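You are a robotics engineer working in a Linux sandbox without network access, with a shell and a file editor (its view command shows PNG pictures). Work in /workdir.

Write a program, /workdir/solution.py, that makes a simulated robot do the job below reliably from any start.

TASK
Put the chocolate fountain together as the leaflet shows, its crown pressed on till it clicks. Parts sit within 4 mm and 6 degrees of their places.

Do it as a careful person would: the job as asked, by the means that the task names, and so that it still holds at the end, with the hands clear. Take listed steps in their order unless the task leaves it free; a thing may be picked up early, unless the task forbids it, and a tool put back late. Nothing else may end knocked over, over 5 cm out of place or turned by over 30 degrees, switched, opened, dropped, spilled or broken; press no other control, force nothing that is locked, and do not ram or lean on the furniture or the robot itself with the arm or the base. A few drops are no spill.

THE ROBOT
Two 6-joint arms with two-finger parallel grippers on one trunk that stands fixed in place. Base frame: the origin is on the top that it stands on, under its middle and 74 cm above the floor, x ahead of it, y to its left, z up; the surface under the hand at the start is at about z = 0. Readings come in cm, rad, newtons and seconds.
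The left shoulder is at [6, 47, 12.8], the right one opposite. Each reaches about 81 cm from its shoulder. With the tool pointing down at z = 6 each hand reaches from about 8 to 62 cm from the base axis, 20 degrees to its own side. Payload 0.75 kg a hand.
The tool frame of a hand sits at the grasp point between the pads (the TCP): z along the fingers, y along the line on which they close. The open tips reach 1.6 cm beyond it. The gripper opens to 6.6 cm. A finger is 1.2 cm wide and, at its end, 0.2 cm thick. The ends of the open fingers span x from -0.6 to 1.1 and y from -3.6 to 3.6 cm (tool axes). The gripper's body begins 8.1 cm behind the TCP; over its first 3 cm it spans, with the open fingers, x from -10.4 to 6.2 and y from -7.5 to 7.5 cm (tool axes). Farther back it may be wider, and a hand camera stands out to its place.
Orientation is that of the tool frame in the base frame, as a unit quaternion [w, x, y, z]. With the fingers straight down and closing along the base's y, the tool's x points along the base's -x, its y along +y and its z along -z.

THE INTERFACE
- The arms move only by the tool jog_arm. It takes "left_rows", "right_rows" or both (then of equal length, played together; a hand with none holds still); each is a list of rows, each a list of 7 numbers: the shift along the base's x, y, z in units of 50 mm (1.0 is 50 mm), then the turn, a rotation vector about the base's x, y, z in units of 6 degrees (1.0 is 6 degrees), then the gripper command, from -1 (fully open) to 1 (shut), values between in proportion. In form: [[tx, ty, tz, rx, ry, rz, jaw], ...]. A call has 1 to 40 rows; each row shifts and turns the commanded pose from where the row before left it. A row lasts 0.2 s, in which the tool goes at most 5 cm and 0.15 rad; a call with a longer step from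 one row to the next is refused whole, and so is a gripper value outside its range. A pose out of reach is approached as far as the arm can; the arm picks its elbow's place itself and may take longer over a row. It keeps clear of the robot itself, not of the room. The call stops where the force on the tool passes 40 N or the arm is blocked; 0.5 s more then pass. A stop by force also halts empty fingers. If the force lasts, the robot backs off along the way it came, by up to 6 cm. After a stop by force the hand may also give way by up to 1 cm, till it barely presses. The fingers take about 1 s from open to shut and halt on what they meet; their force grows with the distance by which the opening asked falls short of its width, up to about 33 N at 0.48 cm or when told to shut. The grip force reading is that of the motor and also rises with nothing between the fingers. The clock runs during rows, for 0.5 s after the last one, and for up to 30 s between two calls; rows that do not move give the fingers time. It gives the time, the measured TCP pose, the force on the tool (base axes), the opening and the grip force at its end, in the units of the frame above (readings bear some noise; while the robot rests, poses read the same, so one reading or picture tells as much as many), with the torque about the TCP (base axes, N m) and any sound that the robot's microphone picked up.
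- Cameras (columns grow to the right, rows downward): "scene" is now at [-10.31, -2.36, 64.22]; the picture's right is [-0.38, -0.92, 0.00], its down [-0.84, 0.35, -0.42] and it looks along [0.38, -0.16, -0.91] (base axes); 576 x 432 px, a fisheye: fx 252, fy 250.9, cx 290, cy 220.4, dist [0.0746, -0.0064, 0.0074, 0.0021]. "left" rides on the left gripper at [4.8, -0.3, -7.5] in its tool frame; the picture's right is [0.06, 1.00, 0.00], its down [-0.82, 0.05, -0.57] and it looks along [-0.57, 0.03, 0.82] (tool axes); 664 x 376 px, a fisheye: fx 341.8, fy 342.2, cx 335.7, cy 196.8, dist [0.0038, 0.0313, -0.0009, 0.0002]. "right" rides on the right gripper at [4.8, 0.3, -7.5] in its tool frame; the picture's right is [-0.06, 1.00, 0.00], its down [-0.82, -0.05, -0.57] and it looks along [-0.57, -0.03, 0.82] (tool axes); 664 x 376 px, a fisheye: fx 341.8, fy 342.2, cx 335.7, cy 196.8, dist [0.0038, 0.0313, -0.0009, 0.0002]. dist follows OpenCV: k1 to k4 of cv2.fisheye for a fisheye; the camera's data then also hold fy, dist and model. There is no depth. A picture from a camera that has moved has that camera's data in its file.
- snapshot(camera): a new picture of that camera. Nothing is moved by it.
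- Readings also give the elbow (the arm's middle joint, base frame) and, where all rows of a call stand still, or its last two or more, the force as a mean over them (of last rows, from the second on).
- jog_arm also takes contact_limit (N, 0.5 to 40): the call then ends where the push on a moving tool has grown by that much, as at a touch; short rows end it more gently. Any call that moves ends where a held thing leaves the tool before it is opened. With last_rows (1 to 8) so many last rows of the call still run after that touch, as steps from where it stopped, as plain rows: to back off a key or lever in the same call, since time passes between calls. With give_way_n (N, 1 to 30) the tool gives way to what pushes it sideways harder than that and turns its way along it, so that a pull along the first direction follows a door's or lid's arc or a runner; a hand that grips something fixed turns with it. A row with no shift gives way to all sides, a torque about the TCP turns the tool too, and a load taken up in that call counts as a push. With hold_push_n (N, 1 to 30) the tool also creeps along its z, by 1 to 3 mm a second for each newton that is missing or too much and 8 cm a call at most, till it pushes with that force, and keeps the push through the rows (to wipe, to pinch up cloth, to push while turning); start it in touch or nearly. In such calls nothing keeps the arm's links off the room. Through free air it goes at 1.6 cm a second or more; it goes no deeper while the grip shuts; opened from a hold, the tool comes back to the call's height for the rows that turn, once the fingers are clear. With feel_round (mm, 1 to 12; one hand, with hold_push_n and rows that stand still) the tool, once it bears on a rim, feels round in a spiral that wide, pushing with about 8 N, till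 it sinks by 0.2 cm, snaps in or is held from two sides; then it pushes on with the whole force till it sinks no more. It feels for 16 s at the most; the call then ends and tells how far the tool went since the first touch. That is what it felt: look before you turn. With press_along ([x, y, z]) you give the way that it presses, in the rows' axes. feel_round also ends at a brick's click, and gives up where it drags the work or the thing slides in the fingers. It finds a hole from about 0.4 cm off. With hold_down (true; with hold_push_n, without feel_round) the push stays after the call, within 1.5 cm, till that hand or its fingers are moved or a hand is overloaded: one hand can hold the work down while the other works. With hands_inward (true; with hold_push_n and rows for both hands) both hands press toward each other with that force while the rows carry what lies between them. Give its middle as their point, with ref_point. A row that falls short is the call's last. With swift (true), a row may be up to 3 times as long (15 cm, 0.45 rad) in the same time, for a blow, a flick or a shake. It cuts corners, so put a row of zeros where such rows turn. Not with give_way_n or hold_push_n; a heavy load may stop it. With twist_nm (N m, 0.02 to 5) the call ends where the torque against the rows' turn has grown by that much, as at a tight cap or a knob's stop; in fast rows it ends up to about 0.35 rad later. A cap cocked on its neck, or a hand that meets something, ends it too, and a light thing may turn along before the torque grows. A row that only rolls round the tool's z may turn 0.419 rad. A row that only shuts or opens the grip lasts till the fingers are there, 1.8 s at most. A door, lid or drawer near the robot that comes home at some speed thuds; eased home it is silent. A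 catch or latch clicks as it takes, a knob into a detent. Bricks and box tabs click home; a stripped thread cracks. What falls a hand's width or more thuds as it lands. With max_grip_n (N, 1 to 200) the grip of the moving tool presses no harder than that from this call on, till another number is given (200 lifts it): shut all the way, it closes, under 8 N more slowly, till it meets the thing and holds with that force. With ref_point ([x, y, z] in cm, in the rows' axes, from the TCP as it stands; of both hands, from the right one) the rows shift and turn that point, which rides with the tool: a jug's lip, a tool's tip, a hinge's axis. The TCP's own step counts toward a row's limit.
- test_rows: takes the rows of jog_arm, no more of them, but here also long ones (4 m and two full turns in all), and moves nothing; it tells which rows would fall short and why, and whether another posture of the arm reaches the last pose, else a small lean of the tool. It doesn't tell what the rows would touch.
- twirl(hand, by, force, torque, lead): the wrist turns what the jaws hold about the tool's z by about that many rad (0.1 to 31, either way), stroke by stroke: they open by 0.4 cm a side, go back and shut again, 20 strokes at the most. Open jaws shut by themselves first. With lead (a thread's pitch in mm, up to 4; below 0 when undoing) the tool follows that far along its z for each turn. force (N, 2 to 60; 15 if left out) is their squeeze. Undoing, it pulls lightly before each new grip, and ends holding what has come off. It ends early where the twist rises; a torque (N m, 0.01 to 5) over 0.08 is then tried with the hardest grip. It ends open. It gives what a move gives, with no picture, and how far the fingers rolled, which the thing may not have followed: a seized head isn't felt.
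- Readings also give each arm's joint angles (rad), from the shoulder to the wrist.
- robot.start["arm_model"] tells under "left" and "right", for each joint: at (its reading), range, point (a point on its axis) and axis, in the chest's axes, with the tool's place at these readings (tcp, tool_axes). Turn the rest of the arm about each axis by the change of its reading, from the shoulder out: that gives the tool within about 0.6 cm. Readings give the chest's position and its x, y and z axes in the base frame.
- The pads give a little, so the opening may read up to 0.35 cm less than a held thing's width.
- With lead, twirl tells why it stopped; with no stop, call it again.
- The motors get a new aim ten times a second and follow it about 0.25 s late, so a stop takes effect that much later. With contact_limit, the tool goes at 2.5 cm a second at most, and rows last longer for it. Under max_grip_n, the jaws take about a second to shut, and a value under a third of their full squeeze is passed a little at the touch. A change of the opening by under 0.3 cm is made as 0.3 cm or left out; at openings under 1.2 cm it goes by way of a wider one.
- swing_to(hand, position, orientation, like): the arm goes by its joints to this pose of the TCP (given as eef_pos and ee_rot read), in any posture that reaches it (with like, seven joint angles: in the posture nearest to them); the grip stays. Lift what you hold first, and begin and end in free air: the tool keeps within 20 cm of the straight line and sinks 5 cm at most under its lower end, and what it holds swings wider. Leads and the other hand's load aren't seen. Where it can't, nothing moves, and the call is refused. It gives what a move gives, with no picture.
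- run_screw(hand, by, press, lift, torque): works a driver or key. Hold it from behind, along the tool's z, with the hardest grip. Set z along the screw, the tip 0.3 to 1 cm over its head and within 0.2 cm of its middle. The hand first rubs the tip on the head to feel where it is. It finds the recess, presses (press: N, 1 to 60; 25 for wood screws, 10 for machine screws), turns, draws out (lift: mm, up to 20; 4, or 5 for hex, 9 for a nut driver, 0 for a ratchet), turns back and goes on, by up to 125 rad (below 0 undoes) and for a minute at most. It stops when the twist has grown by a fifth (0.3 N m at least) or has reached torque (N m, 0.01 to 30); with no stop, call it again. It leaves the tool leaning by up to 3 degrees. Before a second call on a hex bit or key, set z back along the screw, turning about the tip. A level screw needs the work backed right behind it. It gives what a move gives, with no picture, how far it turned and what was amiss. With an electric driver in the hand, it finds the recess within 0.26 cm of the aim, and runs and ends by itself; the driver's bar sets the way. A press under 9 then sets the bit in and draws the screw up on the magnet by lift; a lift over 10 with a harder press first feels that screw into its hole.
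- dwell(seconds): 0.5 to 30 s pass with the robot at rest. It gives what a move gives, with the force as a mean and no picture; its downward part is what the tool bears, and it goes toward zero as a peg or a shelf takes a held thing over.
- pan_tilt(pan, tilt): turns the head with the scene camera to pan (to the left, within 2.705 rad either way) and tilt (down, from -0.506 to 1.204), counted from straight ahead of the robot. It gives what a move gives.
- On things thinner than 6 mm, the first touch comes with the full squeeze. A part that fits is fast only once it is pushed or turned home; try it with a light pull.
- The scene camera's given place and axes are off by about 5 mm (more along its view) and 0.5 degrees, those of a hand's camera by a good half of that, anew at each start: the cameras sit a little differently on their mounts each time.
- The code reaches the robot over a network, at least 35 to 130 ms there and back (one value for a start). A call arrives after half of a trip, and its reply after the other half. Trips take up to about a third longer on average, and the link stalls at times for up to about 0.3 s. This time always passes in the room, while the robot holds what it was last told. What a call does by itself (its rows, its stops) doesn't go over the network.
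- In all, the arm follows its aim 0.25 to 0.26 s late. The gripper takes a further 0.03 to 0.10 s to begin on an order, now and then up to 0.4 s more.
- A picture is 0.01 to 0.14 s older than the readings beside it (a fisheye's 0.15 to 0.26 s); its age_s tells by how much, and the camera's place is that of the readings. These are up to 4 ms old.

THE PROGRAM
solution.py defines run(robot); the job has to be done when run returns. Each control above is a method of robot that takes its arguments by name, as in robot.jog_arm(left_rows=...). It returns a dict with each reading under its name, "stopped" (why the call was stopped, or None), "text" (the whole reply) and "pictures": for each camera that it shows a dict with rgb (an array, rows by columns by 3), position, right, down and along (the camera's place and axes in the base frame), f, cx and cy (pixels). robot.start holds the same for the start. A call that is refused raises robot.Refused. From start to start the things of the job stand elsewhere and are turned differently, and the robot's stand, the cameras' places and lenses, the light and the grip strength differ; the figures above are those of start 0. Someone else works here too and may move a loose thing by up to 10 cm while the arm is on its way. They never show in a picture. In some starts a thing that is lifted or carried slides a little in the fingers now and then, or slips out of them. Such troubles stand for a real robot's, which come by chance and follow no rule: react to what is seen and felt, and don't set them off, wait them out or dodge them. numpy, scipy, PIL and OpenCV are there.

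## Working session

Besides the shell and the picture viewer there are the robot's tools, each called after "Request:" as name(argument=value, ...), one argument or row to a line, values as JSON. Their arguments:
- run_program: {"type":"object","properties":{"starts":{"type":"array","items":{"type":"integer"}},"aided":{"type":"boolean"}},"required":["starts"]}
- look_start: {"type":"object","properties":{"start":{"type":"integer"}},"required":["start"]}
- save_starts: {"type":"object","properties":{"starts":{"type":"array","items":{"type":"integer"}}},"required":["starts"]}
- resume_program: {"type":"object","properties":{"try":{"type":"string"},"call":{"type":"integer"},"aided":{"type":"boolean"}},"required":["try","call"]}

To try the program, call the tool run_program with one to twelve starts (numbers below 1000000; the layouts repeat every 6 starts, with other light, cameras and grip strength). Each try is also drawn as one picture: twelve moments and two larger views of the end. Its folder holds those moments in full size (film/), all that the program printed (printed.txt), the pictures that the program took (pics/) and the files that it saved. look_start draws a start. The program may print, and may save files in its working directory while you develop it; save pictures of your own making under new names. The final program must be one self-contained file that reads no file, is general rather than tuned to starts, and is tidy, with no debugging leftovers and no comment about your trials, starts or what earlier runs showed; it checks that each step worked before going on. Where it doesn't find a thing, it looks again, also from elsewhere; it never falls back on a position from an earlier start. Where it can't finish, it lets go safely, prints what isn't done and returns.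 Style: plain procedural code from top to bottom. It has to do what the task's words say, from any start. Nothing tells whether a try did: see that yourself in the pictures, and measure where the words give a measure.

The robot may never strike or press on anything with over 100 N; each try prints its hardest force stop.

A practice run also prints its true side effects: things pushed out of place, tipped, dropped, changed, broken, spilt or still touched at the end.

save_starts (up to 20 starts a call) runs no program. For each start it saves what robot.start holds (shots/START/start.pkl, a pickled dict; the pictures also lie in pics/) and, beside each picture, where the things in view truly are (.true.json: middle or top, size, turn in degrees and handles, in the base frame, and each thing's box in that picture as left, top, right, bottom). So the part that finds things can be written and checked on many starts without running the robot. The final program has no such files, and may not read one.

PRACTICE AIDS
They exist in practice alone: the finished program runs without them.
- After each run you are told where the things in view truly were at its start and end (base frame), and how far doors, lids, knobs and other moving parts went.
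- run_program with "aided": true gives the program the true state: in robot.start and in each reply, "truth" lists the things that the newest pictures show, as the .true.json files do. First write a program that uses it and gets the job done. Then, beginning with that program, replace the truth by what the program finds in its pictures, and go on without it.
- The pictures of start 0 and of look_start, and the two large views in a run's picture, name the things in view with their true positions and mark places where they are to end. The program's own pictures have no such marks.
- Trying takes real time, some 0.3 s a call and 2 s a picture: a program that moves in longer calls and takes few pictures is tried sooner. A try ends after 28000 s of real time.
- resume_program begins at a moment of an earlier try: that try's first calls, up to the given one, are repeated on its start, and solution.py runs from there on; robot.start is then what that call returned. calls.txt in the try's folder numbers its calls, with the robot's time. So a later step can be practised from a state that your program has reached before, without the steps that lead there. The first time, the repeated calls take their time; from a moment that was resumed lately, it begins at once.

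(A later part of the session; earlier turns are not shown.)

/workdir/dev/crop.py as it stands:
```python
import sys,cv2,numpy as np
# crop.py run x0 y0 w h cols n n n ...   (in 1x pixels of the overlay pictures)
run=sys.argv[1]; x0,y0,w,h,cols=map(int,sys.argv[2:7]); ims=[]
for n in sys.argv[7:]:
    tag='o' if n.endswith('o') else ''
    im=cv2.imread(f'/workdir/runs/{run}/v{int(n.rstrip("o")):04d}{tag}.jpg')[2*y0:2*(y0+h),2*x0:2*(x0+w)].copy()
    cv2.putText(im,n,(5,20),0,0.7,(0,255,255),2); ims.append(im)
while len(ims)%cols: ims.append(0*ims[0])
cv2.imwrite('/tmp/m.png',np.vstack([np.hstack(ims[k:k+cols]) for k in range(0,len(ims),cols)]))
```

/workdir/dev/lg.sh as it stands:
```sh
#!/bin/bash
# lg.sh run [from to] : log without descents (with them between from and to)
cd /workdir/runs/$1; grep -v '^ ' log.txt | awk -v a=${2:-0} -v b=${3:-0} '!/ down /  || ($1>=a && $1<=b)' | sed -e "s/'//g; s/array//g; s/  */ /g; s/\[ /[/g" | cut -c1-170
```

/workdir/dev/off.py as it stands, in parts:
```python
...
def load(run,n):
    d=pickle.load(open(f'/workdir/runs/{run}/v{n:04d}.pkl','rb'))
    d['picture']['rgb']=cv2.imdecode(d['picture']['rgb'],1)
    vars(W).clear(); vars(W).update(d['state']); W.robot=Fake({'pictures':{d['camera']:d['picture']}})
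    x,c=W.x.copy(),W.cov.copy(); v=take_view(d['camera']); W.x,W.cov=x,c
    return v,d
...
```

```bash
cd /workdir/dev; ./lg.sh 025_start0 | awk '$1>=36' | cut -c1-200; echo; ./lg.sh 025_start3 | awk '$1>=36' ; echo;  ./lg.sh 025_start5 | awk '$1>=36 && $1<260'
```

```text
36 look left [base, basin, large, mediu, crown] base d=[-0.29 0.22 0.02] tilt 0.1/0 
36 ===== basin t=50 wall 88
38 go left [4.63 25.26 9.4 ] heading 208 lean 35 room 3.6 slack 0.17 keys 2 top 21 way room 5.9 margin 1.2 failed 0
40 look left [basin] basin d=[-0.53 -0.03 -0.01] tilt 0.1/0 
46 look left [basin] basin d=[-0.53 -0.03 -0.01] tilt 0.1/0 
52 gripped 5.49 32.7 (([-0.01, 0.05, 0. ]), ([-0.01, 0. , -0. ]))
54 look left [basin] basin d=[-0.54 0.04 -0.1 ] tilt 1.1/1 base d=[-0.22 0.18 0.02] tilt 0.1/0 
56 go left [18.36 1.76 15.38] heading 240 lean 34 room 4.0 slack 0.15 keys 4 top 15 way room 3.6 margin 1.2 failed 0
61 look left [basin] basin d=[-0.15 0.19 0.1 ] tilt 0.2/0 base d=[-0.22 0.18 0.02] tilt 0.1/0 
61 TROUBLE the base is not where it should be
63 go left [4.55 25.13 7.35] heading 210 lean 34 room 3.0 slack 0.15 keys 4 top 18 way room 2.6 margin 1.2 failed 0
78 go left [24. 50. 33.] heading 180 lean 0 room 21.4 slack 0.23 keys 2 top 33 way room 4.4 margin 1.2 failed 0
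79 end t=100 wall 166 cpu 14 {jog_arm: (19, 56), pan_tilt: (1, 1), snapshot: (15, 37), test_rows: (17, 14), jog_arm1: (27, 39)}

36 look left [base, basin, large, crown] base d=[0.39 0.06 0.02] tilt 0.0/0 
36 ===== basin t=50 wall 89
38 go left [4.33 23.67 9.4 ] heading 208 lean 35 room 3.6 slack 0.15 keys 4 top 20 way room 4.5 margin 1.2 failed 0
40 look left [basin] basin d=[0.23 -0.07 -0. ] tilt 0.1/0 
45 look left [basin] basin d=[0.25 -0.07 -0. ] tilt 0.1/0 
49 gripped 5.41 33.1 (([0.1 , -0.04, 0.24]), ([-0. , 0.01, -0.01]))
51 look left [basin] basin d=[0.28 -0.12 -0.07] tilt 1.4/1 base d=[0.41 0.05 0.02] tilt 0.0/0 
53 go left [16.86 1.65 15.22] heading 240 lean 34 room 2.6 slack 0.14 keys 4 top 23 way room 3.6 margin 1.2 failed 0
58 look left [basin, base] basin d=[0.44 0.01 -0.04] tilt 0.2/0 base d=[0.42 0.06 0.02] tilt 0.0/0 
62 look left [basin, base] basin d=[0.42 0.08 -0.02] tilt 0.2/0 base d=[0.42 0.07 0.02] tilt 0.0/0 
71 lowered 6.95
74 look left [basin, base] basin d=[0.42 0.02 -0.02] tilt 0.0/0 
74 ===== column t=89 wall 159
76 go left [20.32 21.08 22.4 ] heading 240 lean 58 room 3.6 slack 0.60 keys 4 top 22 way room 3.7 margin 1.2 failed 0
78 look left [colum, basin] colum d=[0.36 0.05 0.02] tilt 0.2/0 
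84 look left [colum, basin] colum d=[0.32 0.05 0.02] tilt 0.2/0 
90 gripped 3.14 33.1 (([-0.03, 0.02, 0.01]), ([-0. , 0.01, -0. ]))
92 look left [colum, basin] colum d=[0.33 0.03 0.01] tilt 1.2/1 base d=[0.41 0.02 0.01] tilt 0.0/0 
93 go right [22.88 -2.72 18.26] heading 145 lean 85 room 2.6 slack 0.45 keys 2 top 34 way room 2.6 margin 1.2 failed 0
95 look right [basin] basin d=[0.44 0. 0.03] tilt 0.1/0 
97 go left [17.01 1.76 28.69] heading 240 lean 58 room 4.2 slack 0.27 keys 4 top 33 way room 3.7 margin 1.2 failed 0
103 look right [basin] basin d=[0.43 0.01 -0. ] tilt 0.1/0 
103 look righto [colum] colum d=[0.41 0.07 0.02] tilt 0.7/0 base d=[0.48 0.06 0.02] tilt 0.0/0 
104 look left [colum, basin, large, mediu, small] colum d=[0.42 0.07 -0.14] tilt 0.6/0 base d=[0.47 0.06 0. ] tilt 0.0/0 
107 look right [basin] basin d=[0.45 -0.01 -0.01] tilt 0.1/0 
107 look righto [colum] colum d=[0.46 -0.03 -0.07] tilt 0.6/0 base d=[0.47 0.05 0.01] tilt 0.0/0 
108 look left [colum, basin, large, mediu, small, crown] colum d=[0.41 -0.01 -0.12] tilt 0.5/0 base d=[0.43 0.05 0.03] tilt 0.0/0 
118 lowered 0.31
121 look left [colum, basin, large, mediu, small, crown] colum d=[0.51 0.04 0.05] tilt 0.3/0 
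121 ===== auger t=136 wall 247
122 go right [24. -50. 33.] heading 180 lean 0 room 18.4 slack 0.18 keys 4 top 33 way room 2.6 margin 1.2 failed 0
125 go left [31.46 17.69 25.74] heading 224 lean 55 room 6.5 slack 0.36 keys 2 top 28 way room 3.1 margin 1.2 failed 0
127 look left [auger, basin, colum] auger d=[0.33 0.16 -0. ] tilt 0.0/0 
133 look left [auger, basin] auger d=[0.34 0.2 -0. ] tilt 0.1/0 
137 gripped 0.86 33.2 (([-0.06, 0.01, 0.17]), ([-0.01, -0. , -0.01]))
139 look left [auger, basin] auger d=[0.33 0.24 -0.02] tilt 1.6/1 base d=[0.44 0.05 0.02] tilt 0.1/0 
140 go right [20.15 -5.22 32.92] heading 115 lean 85 room 9.9 slack 0.47 keys 2 top 33 way room 9.3 margin 1.2 failed 3
142 look right [colum, basin] colum d=[0.43 -0.06 -0.05] tilt 0.3/0 
144 go left [16.93 1.74 45.82] heading 240 lean 55 room 5.4 slack 0.26 keys 5 top 46 way room 1.3 margin 1.2 failed 0
148 look right [colum, basin] colum d=[0.41 -0.05 -0.1 ] tilt 0.3/0 
148 look righto [auger] auger d=[0.34 0.13 -0.13] tilt 0.2/0 base d=[0.41 -0.01 -0.12] tilt 0.1/0 
154 look right [colum, basin] colum d=[0.42 -0.06 -0.14] tilt 0.3/0 
154 look righto [auger] auger d=[0.33 0.01 -0.07] tilt 0.1/0 base d=[0.45 -0.03 -0.16] tilt 0.1/0 
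180 lowered -0.08
183 look left [basin, large, mediu, small, crown] auger d=[0.31 0.25 -0.08] tilt 0.1/2 MISSING [auger]
184 look left [basin, large, mediu, small, crown] auger d=[0.27 0.08 -0.02] tilt 0.1/1 MISSING [auger]
185 look left [large, mediu, small, crown] auger d=[0.27 0.08 -0.02] tilt 0.1/1 MISSING [auger]
185 TROUBLE the auger is not where it should be
188 go left [24. 50. 33.] heading 180 lean 0 room 21.5 slack 0.19 keys 2 top 36 way room 5.6 margin 1.2 failed 0
190 go right [24. -50. 33.] heading 180 lean 0 room 18.4 slack 0.18 keys 2 top 33 way room 9.3 margin 1.2 failed 0
193 look scene [basin, large, mediu, small, crown] 
195 look scene [basin, large, mediu, small, crown] 
197 look scene [basin, large, mediu, small, crown] 
198 go left [7.68 22.31 32.86] heading 210 lean 30 room 18.6 slack 0.20 keys 2 top 34 way room 18.6 margin 1.2 failed 0
200 look left [basin, colum, large, crown] 
201 go left [24. 50. 33.] heading 180 lean 0 room 21.4 slack 0.18 keys 2 top 33 way room 18.2 margin 1.2 failed 0
203 go left [25.68 17.31 32.86] heading 210 lean 30 room 16.4 slack 0.16 keys 2 top 33 way room 16.4 margin 1.2 failed 0
205 look left [basin] 
206 go left [24. 50. 33.] heading 180 lean 0 room 21.4 slack 0.18 keys 2 top 33 way room 16.5 margin 1.2 failed 0
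208 go left [12.68 2.31 32.86] heading 210 lean 30 room 7.7 slack 0.09 keys 2 top 34 way room 7.6 margin 1.2 failed 0
210 look left [basin, colum, mediu, crown] 
211 go left [24. 50. 33.] heading 180 lean 0 room 21.4 slack 0.18 keys 2 top 33 way room 6.6 margin 1.2 failed 0
213 go right [7.6 -22.21 32.88] heading 150 lean 30 room 18.5 slack 0.20 keys 2 top 33 way room 17.6 margin 1.2 failed 0
215 look right [basin, colum, large, mediu, small, crown] 
216 go right [24. -50. 33.] heading 180 lean 0 room 18.4 slack 0.18 keys 2 top 33 way room 17.8 margin 1.2 failed 0
218 go right [25.6 -17.21 32.88] heading 150 lean 30 room 11.6 slack 0.16 keys 2 top 33 way room 11.6 margin 1.2 failed 0
220 look right [basin, large, small, crown] 
221 go right [24. -50. 33.] heading 180 lean 0 room 18.4 slack 0.18 keys 2 top 33 way room 11.0 margin 1.2 failed 0
223 go right [12.6 -2.21 32.88] heading 150 lean 30 room 7.6 slack 0.08 keys 2 top 34 way room 7.6 margin 1.2 failed 0
225 look right [basin, colum, large, mediu, crown] 
225 look right [] auger d=[-12.2 -4.7 -6.4] tilt 0.0/0 MISSING [auger]
226 go right [24. -50. 33.] heading 180 lean 0 room 18.4 slack 0.18 keys 2 top 33 way room 7.0 margin 1.2 failed 0
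227 end t=268 wall 425 cpu 30 {jog_arm: (43, 117), pan_tilt: (4, 5), snapshot: (44, 97), test_rows: (40, 26), jog_arm1: (96, 138)}

36 look left [basin, base, mediu, small] basin d=[0.08 -0.18 -0.01] tilt 0.1/0 
37 go left [15.46 -2.28 20.37] heading 205 lean 20 room 10.1 slack 0.06 keys 2 top 23 way room 7.9 margin 1.2 failed 0
39 look left [base, basin, colum, large, crown] base d=[-0.27 -0.32 0.01] tilt 0.1/0 
39 ===== basin t=50 wall 80
41 go left [7.54 22.6 9.39] heading 208 lean 35 room 3.6 slack 0.29 keys 4 top 20 way room 5.9 margin 1.2 failed 0
43 look left [basin] basin d=[0.08 -0.22 -0.01] tilt 0.2/0 
48 look left [basin] basin d=[0.11 -0.26 -0.01] tilt 0.2/0 
54 gripped 5.54 23.8 (([-0.02, 0.04, 0.39]), ([-0.01, -0.01, 0. ]))
56 look left [basin] basin d=[0.09 -0.32 -0.04] tilt 0.7/1 base d=[-0.29 -0.31 0.01] tilt 0.1/0 
58 go left [19.99 0.72 15.08] heading 224 lean 35 room 2.1 slack 0.26 keys 4 top 35 way room 2.6 margin 1.2 failed 0
63 look left [basin, base] basin d=[-0.22 -0.37 0.03] tilt 0.1/0 base d=[-0.26 -0.32 0.02] tilt 0.1/0 
66 look left [basin, base] basin d=[-0.24 -0.36 -0.03] tilt 0.2/0 base d=[-0.26 -0.32 0.02] tilt 0.1/0 
77 lowered 6.96
80 look left [basin, base, crown] basin d=[-0.22 -0.35 -0.02] tilt 0.1/0 
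80 ===== column t=94 wall 157
82 go left [22.86 14.44 22.4 ] heading 272 lean 58 room 2.9 slack 0.40 keys 4 top 22 way room 3.2 margin 1.2 failed 0
84 look left [colum] colum d=[-0.18 -0.46 0.02] tilt 0.1/0 
91 look left [colum] colum d=[-0.15 -0.46 0.02] tilt 0.1/0 
95 gripped 3.13 24.1 (([0.01, 0.03, 0.23]), ([0. , 0. , -0.01]))
97 look left [colum, basin, mediu] colum d=[-0.06 -0.27 -0.04] tilt 1.4/1 base d=[-0.3 -0.33 -0.01] tilt 0.1/0 
98 go right [24.63 -5.07 18.08] heading 130 lean 85 room 4.8 slack 0.58 keys 2 top 34 way room 4.7 margin 1.2 failed 0
100 look right [basin, auger] basin d=[-0.35 -0.29 -0.08] tilt 0.1/0 
102 go left [19.69 0.98 28.25] heading 248 lean 58 room 4.2 slack 0.32 keys 4 top 28 way room 2.2 margin 1.2 failed 0
107 look right [basin, auger] basin d=[-0.33 -0.31 -0.11] tilt 0.1/0 
107 look righto [colum] colum d=[-0.26 -0.35 -0.01] tilt 1.0/1 base d=[-0.37 -0.29 -0.07] tilt 0.1/0 
108 look left [colum, basin, large, mediu, small, crown] colum d=[-0.31 -0.34 -0.19] tilt 1.1/1 base d=[-0.37 -0.35 -0.03] tilt 0.1/0 
116 look right [basin, auger] basin d=[-0.33 -0.36 -0.06] tilt 0.1/0 
116 look righto [colum] colum d=[-0.35 -0.37 -0.15] tilt 0.6/1 base d=[-0.39 -0.33 -0.03] tilt 0.1/0 
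117 look left [colum, basin, large, mediu, small, crown] colum d=[-0.38 -0.42 -0.17] tilt 0.9/1 base d=[-0.38 -0.37 0.02] tilt 0.1/0 
127 lowered 0.27
130 look left [colum, basin, large, mediu, small] colum d=[-0.24 -0.26 0.15] tilt 0.3/0 
130 ===== auger t=143 wall 244
131 go right [24. -50. 33.] heading 180 lean 0 room 18.9 slack 0.26 keys 2 top 33 way room 4.4 margin 1.2 failed 0
134 go left [34.4 25.56 25.74] heading 232 lean 55 room 6.5 slack 0.31 keys 2 top 27 way room 2.8 margin 1.2 failed 0
136 look left [auger, basin, crown] auger d=[0. -0.44 0. ] tilt 0.0/0 
142 look left [auger, basin] auger d=[0.02 -0.44 0. ] tilt 0.1/0 
148 gripped 0.85 23.2 (([0.13, -0.03, 0.18]), ([0., 0., -0.]))
150 look left [auger, basin] auger d=[-0.01 -0.52 -0.11] tilt 1.1/1 base d=[-0.37 -0.29 0.07] tilt 0.1/0 
151 go right [25.76 -3.44 32.86] heading 145 lean 85 room 8.0 slack 0.42 keys 2 top 33 way room 7.6 margin 1.2 failed 0
153 look right [colum, basin] colum d=[-0.41 -0.4 -0.01] tilt 0.3/0 
155 go left [19.57 0.84 45.86] heading 248 lean 55 room 3.2 slack 0.31 keys 5 top 46 way room 1.4 margin 1.2 failed 0
161 look right [colum, basin] colum d=[-0.37 -0.39 0. ] tilt 0.3/0 
161 look righto [auger] auger d=[-0.49 -0.27 -0.07] tilt 0.3/0 base d=[-0.39 -0.35 -0.02] tilt 0.1/0 
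165 look right [colum, basin] colum d=[-0.38 -0.39 -0.02] tilt 0.2/0 
165 look righto [auger] auger d=[-0.55 -0.34 -0.05] tilt 0.4/0 base d=[-0.38 -0.36 -0.04] tilt 0.1/0 
189 lowered -0.1
192 look left [basin, large, mediu, small, crown] auger d=[-0.41 -0.05 0.03] tilt 0.1/2 MISSING [auger]
193 look left [large, mediu, small, crown] auger d=[-0.41 -0.05 0.03] tilt 0.1/2 MISSING [auger]
194 look left [large, mediu, small, crown] auger d=[-0.41 -0.05 0.03] tilt 0.1/2 MISSING [auger]
194 TROUBLE the auger is not where it should be
197 go left [24. 50. 33.] heading 180 lean 0 room 21.4 slack 0.19 keys 2 top 37 way room 4.2 margin 1.2 failed 0
199 go right [24. -50. 33.] heading 180 lean 0 room 18.9 slack 0.26 keys 2 top 33 way room 7.5 margin 1.2 failed 0
202 look scene [basin, large, mediu, small, crown] 
204 look scene [basin, large, mediu, small, crown] 
206 look scene [basin, large, mediu, small, crown] 
207 go left [7.6 22.29 32.88] heading 210 lean 30 room 18.5 slack 0.22 keys 2 top 34 way room 18.5 margin 1.2 failed 0
209 look left [basin, colum, crown] 
210 go left [24. 50. 33.] heading 180 lean 0 room 21.4 slack 0.19 keys 2 top 33 way room 18.4 margin 1.2 failed 0
212 go left [25.6 17.29 32.88] heading 210 lean 30 room 15.6 slack 0.17 keys 2 top 33 way room 15.6 margin 1.2 failed 0
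214 look left [basin, crown] 
215 go left [24. 50. 33.] heading 180 lean 0 room 21.4 slack 0.19 keys 2 top 33 way room 16.0 margin 1.2 failed 0
217 go left [12.6 2.29 32.88] heading 210 lean 30 room 8.8 slack 0.10 keys 2 top 33 way room 8.6 margin 1.2 failed 0
219 look left [basin, colum, large, mediu] 
219 look left [auger] auger d=[-14.82 2.39 -6.4 ] tilt 0.3/0 
219 found auger [5.09 3.14 0.6 ] score 0.78
220 go left [24. 50. 33.] heading 180 lean 0 room 21.4 slack 0.19 keys 2 top 33 way room 7.7 margin 1.2 failed 0
223 go left [5.59 3.41 25.74] heading 216 lean 55 room 1.4 slack 0.10 keys 2 top 34 way room 3.9 margin 1.2 failed 0
225 look left [basin, large, mediu, small] auger d=[-14.81 2.4 -6.4 ] tilt 0.3/0 MISSING [auger]
226 look left [basin, large, mediu, small] auger d=[-14.8 2.4 -6.4] tilt 0.3/0 MISSING [auger]
227 look left [basin, large, mediu, small] auger d=[-14.8 2.4 -6.4] tilt 0.3/0 MISSING [auger]
227 TROUBLE the auger is not where it should be
230 go left [24. 50. 33.] heading 180 lean 0 room 21.4 slack 0.19 keys 2 top 33 way room 4.3 margin 1.2 failed 0
233 look scene [basin, large, mediu, small, crown] 
235 look scene [basin, large, mediu, small, crown] 
237 look scene [basin, large, mediu, small, crown] 
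238 go left [7.6 22.29 32.88] heading 210 lean 30 room 18.5 slack 0.22 keys 2 top 34 way room 18.5 margin 1.2 failed 0
240 look left [basin, colum] 
241 go left [24. 50. 33.] heading 180 lean 0 room 21.4 slack 0.19 keys 2 top 33 way room 18.3 margin 1.2 failed 0
243 go left [25.6 17.29 32.88] heading 210 lean 30 room 15.5 slack 0.17 keys 2 top 33 way room 15.5 margin 1.2 failed 0
245 look left [basin, crown] 
246 go left [24. 50. 33.] heading 180 lean 0 room 21.4 slack 0.19 keys 2 top 33 way room 15.7 margin 1.2 failed 0
248 go left [12.6 2.29 32.88] heading 210 lean 30 room 8.8 slack 0.10 keys 2 top 34 way room 8.6 margin 1.2 failed 0
250 look left [basin, colum, large, mediu] 
250 look left [auger] auger d=[-14.7 2.35 -6.4 ] tilt 0.3/0 
250 found auger [5.2 3.09 0.6 ] score 0.78
251 go left [24. 50. 33.] heading 180 lean 0 room 21.4 slack 0.19 keys 2 top 33 way room 7.7 margin 1.2 failed 0
254 go left [5.79 3.23 25.74] heading 200 lean 55 room 1.1 slack 0.12 keys 2 top 33 way room 3.1 margin 1.2 failed 0
256 look left [auger, basin, mediu, small] auger d=[-15.03 3.37 -6.4 ] tilt 0.1/0 
```

```bash
cd /workdir/dev && ./lg.sh 025_start2 | awk '$1>=36' | grep -v look
```

```text
36 ===== basin t=49 wall 88
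38 !! test_rows None ["left hand would fall short: row 9, 10 (row 9: the arm would meet the robots body; short by 1.4 cm and 0.0 rad; another posture of the arm reaches t
40 go left [7.54 26.05 9.49] heading 216 lean 25 room 3.4 slack 0.20 keys 4 top 20 way room 3.6 margin 1.2 failed 1
56 gripped 5.51 32.7 (([0.07, 0.01, 0.12]), ([0., 0., 0.]))
60 go left [14.67 3.57 15.44] heading 240 lean 25 room 0.7 slack 0.06 keys 5 top 15 way room 2.4 margin 1.2 failed 0
85 lowered 6.98
88 ===== column t=97 wall 173
90 go left [25.5 19.68 22.4 ] heading 192 lean 58 room 2.6 slack 0.12 keys 4 top 22 way room 3.4 margin 1.2 failed 0
102 gripped 3.15 33.0 (([-0.05, -0.02, 0.19]), ([0.01, 0. , -0.01]))
105 go right [19.46 -2.18 18.17] heading 130 lean 85 room 5.5 slack 0.45 keys 2 top 34 way room 4.9 margin 1.2 failed 0
109 go left [14.69 3.92 28.42] heading 240 lean 58 room 4.6 slack 0.26 keys 4 top 40 way room 2.4 margin 1.2 failed 0
133 lowered 0.34
136 ===== auger t=144 wall 262
137 go right [24. -50. 33.] heading 180 lean 0 room 18.0 slack 0.23 keys 2 top 33 way room 4.6 margin 1.2 failed 0
140 go left [25.04 29.85 25.74] heading 232 lean 55 room 6.5 slack 0.32 keys 2 top 28 way room 3.2 margin 1.2 failed 0
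152 gripped 0.85 33.2 (([-0.04, -0.05, 0.19]), ([0. , 0. , -0.01]))
155 go right [20.7 -0.59 32.82] heading 145 lean 85 room 7.5 slack 0.45 keys 2 top 34 way room 7.0 margin 1.2 failed 0
159 go left [14.58 3.82 45.84] heading 248 lean 56 room 3.3 slack 0.21 keys 4 top 50 way room 1.8 margin 1.2 failed 0
190 lowered 0.06
193 ===== large tier t=202 wall 345
194 go left [24. 50. 33.] heading 180 lean 0 room 21.4 slack 0.22 keys 2 top 33 way room 0.4 margin 1.2 failed 0
197 !! test_rows None ["right hand would fall short: row 8 (row 8: the arm would meet the robots body; short by 0.5 cm and 0.0 rad; another posture of the arm reaches the
199 !! test_rows None ["right hand would fall short: row 6, 7, 8, 9 (row 6: the arm would meet the robots body; short by 0.8 cm and 0.0 rad; no clear posture reaches the 
201 go right [18.65 -31.2 11.63] heading 224 lean 51 room 2.8 slack 0.33 keys 2 top 32 way room 3.3 margin 1.2 failed 2
214 gripped 4.9 32.6 (([0.08, 0.07, 0.28]), ([0.01, -0.01, -0.01]))
218 go right [14.63 2.75 32.7 ] heading 120 lean 51 room 1.5 slack 0.15 keys 4 top 41 way room 3.0 margin 1.2 failed 0
261 lowered 3.51
264 ===== medium tier t=268 wall 442
266 go right [-0.5 -15.7 11.32] heading 144 lean 53 room 2.0 slack 0.01 keys 5 top 19 way room 0.6 margin 1.2 failed 0
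280 gripped 4.4 33.4 (([-0.1 , -0.01, 0.27]), ([0. , -0. , 0.01]))
284 go right [14.73 2.68 32.34] heading 120 lean 53 room 3.8 slack 0.16 keys 4 top 36 way room 3.1 margin 1.2 failed 0
319 lowered 7.65
322 ===== small tier t=326 wall 526
324 !! test_rows None ["right hand would fall short: row 8, 10, 11 (row 8: the arm would meet the robots body; short by 0.3 cm and 0.0 rad; no clear posture reaches the l
326 go right [1.18 -28.57 10.9 ] heading 184 lean 45 room 3.6 slack 0.17 keys 4 top 35 way room 0.9 margin 1.2 failed 1
340 gripped 3.89 32.6 (([0.04, 0.01, 0.28]), ([0.01, -0.02, 0. ]))
344 go right [14.7 2.73 31.81] heading 120 lean 46 room 4.7 slack 0.13 keys 4 top 32 way room 3.1 margin 1.2 failed 0
372 lowered 11.59
375 ===== crown t=378 wall 612
377 go right [13.16 -15.51 9.42] heading 152 lean 35 room 4.4 slack 0.31 keys 4 top 31 way room 1.8 margin 1.2 failed 0
392 gripped 5.07 32.9 (([-0.06, -0.08, 0.11]), ([-0.01, -0. , -0.01]))
396 go right [14.67 2.73 30.15] heading 120 lean 35 room 6.5 slack 0.07 keys 4 top 34 way room 2.6 margin 1.2 failed 0
423 lowered 15.62
424 !! jog_arm None [heard: snap]
424 press 15 15.41 [-0.6, -0.8, 15.0] True
428 go right [24. -50. 33.] heading 180 lean 0 room 18.0 slack 0.24 keys 4 top 33 way room 2.2 margin 1.2 failed 0
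429 end t=433 wall 706 cpu 37 {jog_arm: (47, 152), pan_tilt: (1, 2), snapshot: (60, 119), test_rows: (52, 31), jog_arm1: (269, 350)}
```

```bash
cd /workdir/dev && python3 crop.py 025_start3 182 60 300 300 3 121 183 185 && cp /tmp/m.png /tmp/a.png && python3 crop.py 025_start5 182 60 300 300 3 130 192 194 && cp /tmp/m.png /tmp/b.png && python3 crop.py 025_start0 182 60 300 300 3 61 54 46 && python3 -c "
import cv2,numpy as np
cv2.imwrite('/tmp/m.png',np.vstack([cv2.imread(f'/tmp/{k}.png') for k in 'abm']))"; python3 - <<'E'
import pickle
for r,ns in (('025_start3',(121,154,183,184,185,193)),('025_start5',(130,165,192,194,202))):
  for n in ns:
    d=pickle.load(open(f'/workdir/runs/{r}/v{n:04d}.pkl','rb'))
    print(r,n,{k[:14]:(v['centre'],v['tilt']) for k,v in d['truth'].items() if k in('fountain base','fountain column','auger','fountain basin')})
E
./lg.sh 025_start3 154 181 | awk '$1>=154 && $1<=181'
```

```text
025_start3 121 {'fountain base': ([16.2, 1.2, 4.7], 0), 'fountain basin': ([16.2, 1.2, 8.7], 0), 'fountain colum': ([16.2, 1.2, 15.7], 0), 'auger': ([30.4, 17.7, 9.8], 0)}
025_start3 154 {'fountain base': ([16.2, 1.2, 4.7], 0), 'fountain basin': ([16.2, 1.2, 8.7], 0), 'fountain colum': ([16.2, 1.2, 15.7], 0), 'auger': ([16.2, 1.2, 34.5], 0)}
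025_start3 183 {'fountain base': ([16.2, 1.2, 4.7], 0), 'fountain basin': ([16.2, 1.2, 8.7], 0), 'fountain colum': ([16.4, 0.8, 20.2], 2), 'auger': ([16.3, 1.0, 16.2], 2)}
025_start3 184 {'fountain base': ([16.2, 1.2, 4.7], 0), 'fountain basin': ([16.2, 1.2, 8.7], 0), 'fountain colum': ([16.3, 0.9, 20.3], 2), 'auger': ([16.3, 1.1, 16.2], 1)}
025_start3 185 {'fountain base': ([16.2, 1.2, 4.7], 0), 'fountain basin': ([16.2, 1.2, 8.7], 0), 'fountain colum': ([16.3, 0.8, 20.3], 2), 'auger': ([16.3, 1.1, 16.2], 1)}
025_start3 193 {'fountain base': ([16.2, 1.2, 4.7], 0), 'fountain basin': ([16.2, 1.2, 8.7], 0), 'fountain colum': ([16.2, 1.2, 15.7], 0), 'auger': ([16.2, 1.2, 16.2], 0)}
025_start5 130 {'fountain base': ([19.9, 0.7, 4.7], 0), 'fountain basin': ([19.8, 0.7, 8.7], 0), 'fountain colum': ([19.8, 0.7, 15.7], 0), 'auger': ([34.1, 25.4, 9.8], 0)}
025_start5 165 {'fountain base': ([19.9, 0.7, 4.7], 0), 'fountain basin': ([19.8, 0.7, 8.7], 0), 'fountain colum': ([19.8, 0.7, 15.7], 0), 'auger': ([19.8, 0.8, 34.5], 0)}
025_start5 192 {'fountain base': ([19.9, 0.7, 4.7], 0), 'fountain basin': ([19.8, 0.7, 8.7], 0), 'fountain colum': ([19.9, 0.2, 20.4], 2), 'auger': ([19.9, 0.4, 16.2], 2)}
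025_start5 194 {'fountain base': ([19.9, 0.7, 4.7], 0), 'fountain basin': ([19.8, 0.7, 8.7], 0), 'fountain colum': ([19.9, 0.2, 20.4], 2), 'auger': ([19.9, 0.4, 16.2], 2)}
025_start5 202 {'fountain base': ([19.9, 0.7, 4.7], 0), 'fountain basin': ([19.8, 0.7, 8.7], 0), 'fountain colum': ([19.8, 0.7, 15.7], 0), 'auger': ([19.9, 0.7, 16.2], 0)}
154 look right [colum, basin] colum d=[0.42 -0.06 -0.14] tilt 0.3/0 
154 look righto [auger] auger d=[0.33 0.01 -0.07] tilt 0.1/0 base d=[0.45 -0.03 -0.16] tilt 0.1/0 
154 down [0.04 -0.07 -1.04] [-0.05 0.06 -0.4 ] owed 0.00 F [2.9, -4.9, 4.9]
155 down [-0.02 -0.06 -0.63] [-0.03 0.12 -0.64] owed 0.00 F [3.5, -5.6, 5.6]
156 down [0.04 -0.11 -0.27] [-0.05 0.05 -0.8 ] owed 0.02 F [3.8, -5.6, 4.2]
157 down [0.05 -0.13 -0.06] [-0.05 0.04 -0.82] owed 0.01 F [4.2, -5.2, 4.4]
158 down [0.01 -0.15 0.04] [-0.13 0.18 -0.79] owed 0.00 F [3.8, -5.3, 4.3]
159 down [-0. 0.01 0.07] [0.12 0.14 -0.92] owed 0.00 F [1.9, -3.8, 4.8]
159 down [0.01 0.01 -1.08] [0.12 0.14 -0.92] owed 0.00 F [1.9, -3.8, 4.8]
160 down [0.05 0.06 -0.78] [-0.05 0.04 -0.84] owed 0.00 F [4.0, -5.2, 4.3]
161 down [0.1 -0.01 -0.57] [-0.01 0.18 -0.58] owed 0.04 F [3.3, -5.7, 4.7]
162 down [0.18 -0.04 -0.28] [-0. 0.07 -0.44] owed 0.03 F [2.4, -5.9, 3.8]
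163 down [0.15 -0.18 -0.12] [-0.02 0.11 -0.4 ] owed 0.04 F [2.7, -4.7, 3.9]
164 down [0.08 -0.16 0.17] [-0.06 0.09 -0.28] owed 0.00 F [2.9, -6.4, 4.9]
164 down [0.2 -0.15 -14.88] [-0.06 0.09 -0.28] owed 0.00 F [2.9, -6.4, 4.9]
165 down [0.17 -0.15 -13.74] [-0.08 0.2 -0.51] owed 0.03 F [2.8, -6.2, 3.9]
166 down [0.17 -0.21 -12.67] [-0.12 0.17 -0.45] owed 0.08 F [2.4, -6.1, 2.6]
167 down [0.13 -0.14 -11.5 ] [-0.13 0.17 -0.52] owed 0.05 F [2.7, -5.5, 3.3]
168 down [0.13 -0.2 -10.4 ] [0.05 0.17 -0.52] owed 0.08 F [2.5, -5.4, 2.5]
169 down [0.22 -0.21 -9.31] [0.03 0.16 -1.16] owed 0.09 F [4.7, -5.4, 2.0]
170 down [0.22 -0.18 -8.15] [0.01 0.17 -1.22] owed 0.07 F [3.3, -4.8, 2.4]
171 down [0.21 -0.24 -6.91] [0. 0.18 -1.29] owed 0.01 F [3.5, -4.2, 2.6]
172 down [0.2 -0.17 -5.65] [0.14 0.34 -1.19] owed 0.00 F [2.2, -5.1, 2.7]
173 down [0.13 -0.12 -4.44] [0.47 0.57 -1.22] owed 0.00 F [1.9, -2.8, 1.5]
174 down [0.14 -0.13 -3.34] [0.72 0.63 -1.27] owed 0.05 F [0.7, -1.8, 2.0]
175 down [0.16 -0.11 -2.1 ] [0.83 0.73 -1.3 ] owed 0.01 F [0.5, 0.3, 2.3]
176 down [0.17 -0.12 -0.87] [0.77 0.61 -1.29] owed 0.00 F [1.0, 0.0, 1.6]
177 down [0.11 0.02 -0.11] [0.66 0.68 -1.44] owed 0.00 F [0.6, 0.4, 1.8]
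178 down [0.14 0.06 0.13] [0.77 0.7 -1.2 ] owed 0.00 F [-0.9, 0.1, 2.1]
178 down [0.14 0.06 -0.62] [0.77 0.7 -1.2 ] owed 0.00 F [-0.9, 0.1, 2.1]
179 down [0.16 0.01 -0.14] [0.83 0.81 -1. ] owed 0.00 F [-0.3, -0.1, 2.0]
180 down [0.09 0.05 0.08] [0.72 0.69 -1.1 ] owed 0.00 F [-0.3, 0.4, 1.3]
180 lowered -0.08
```

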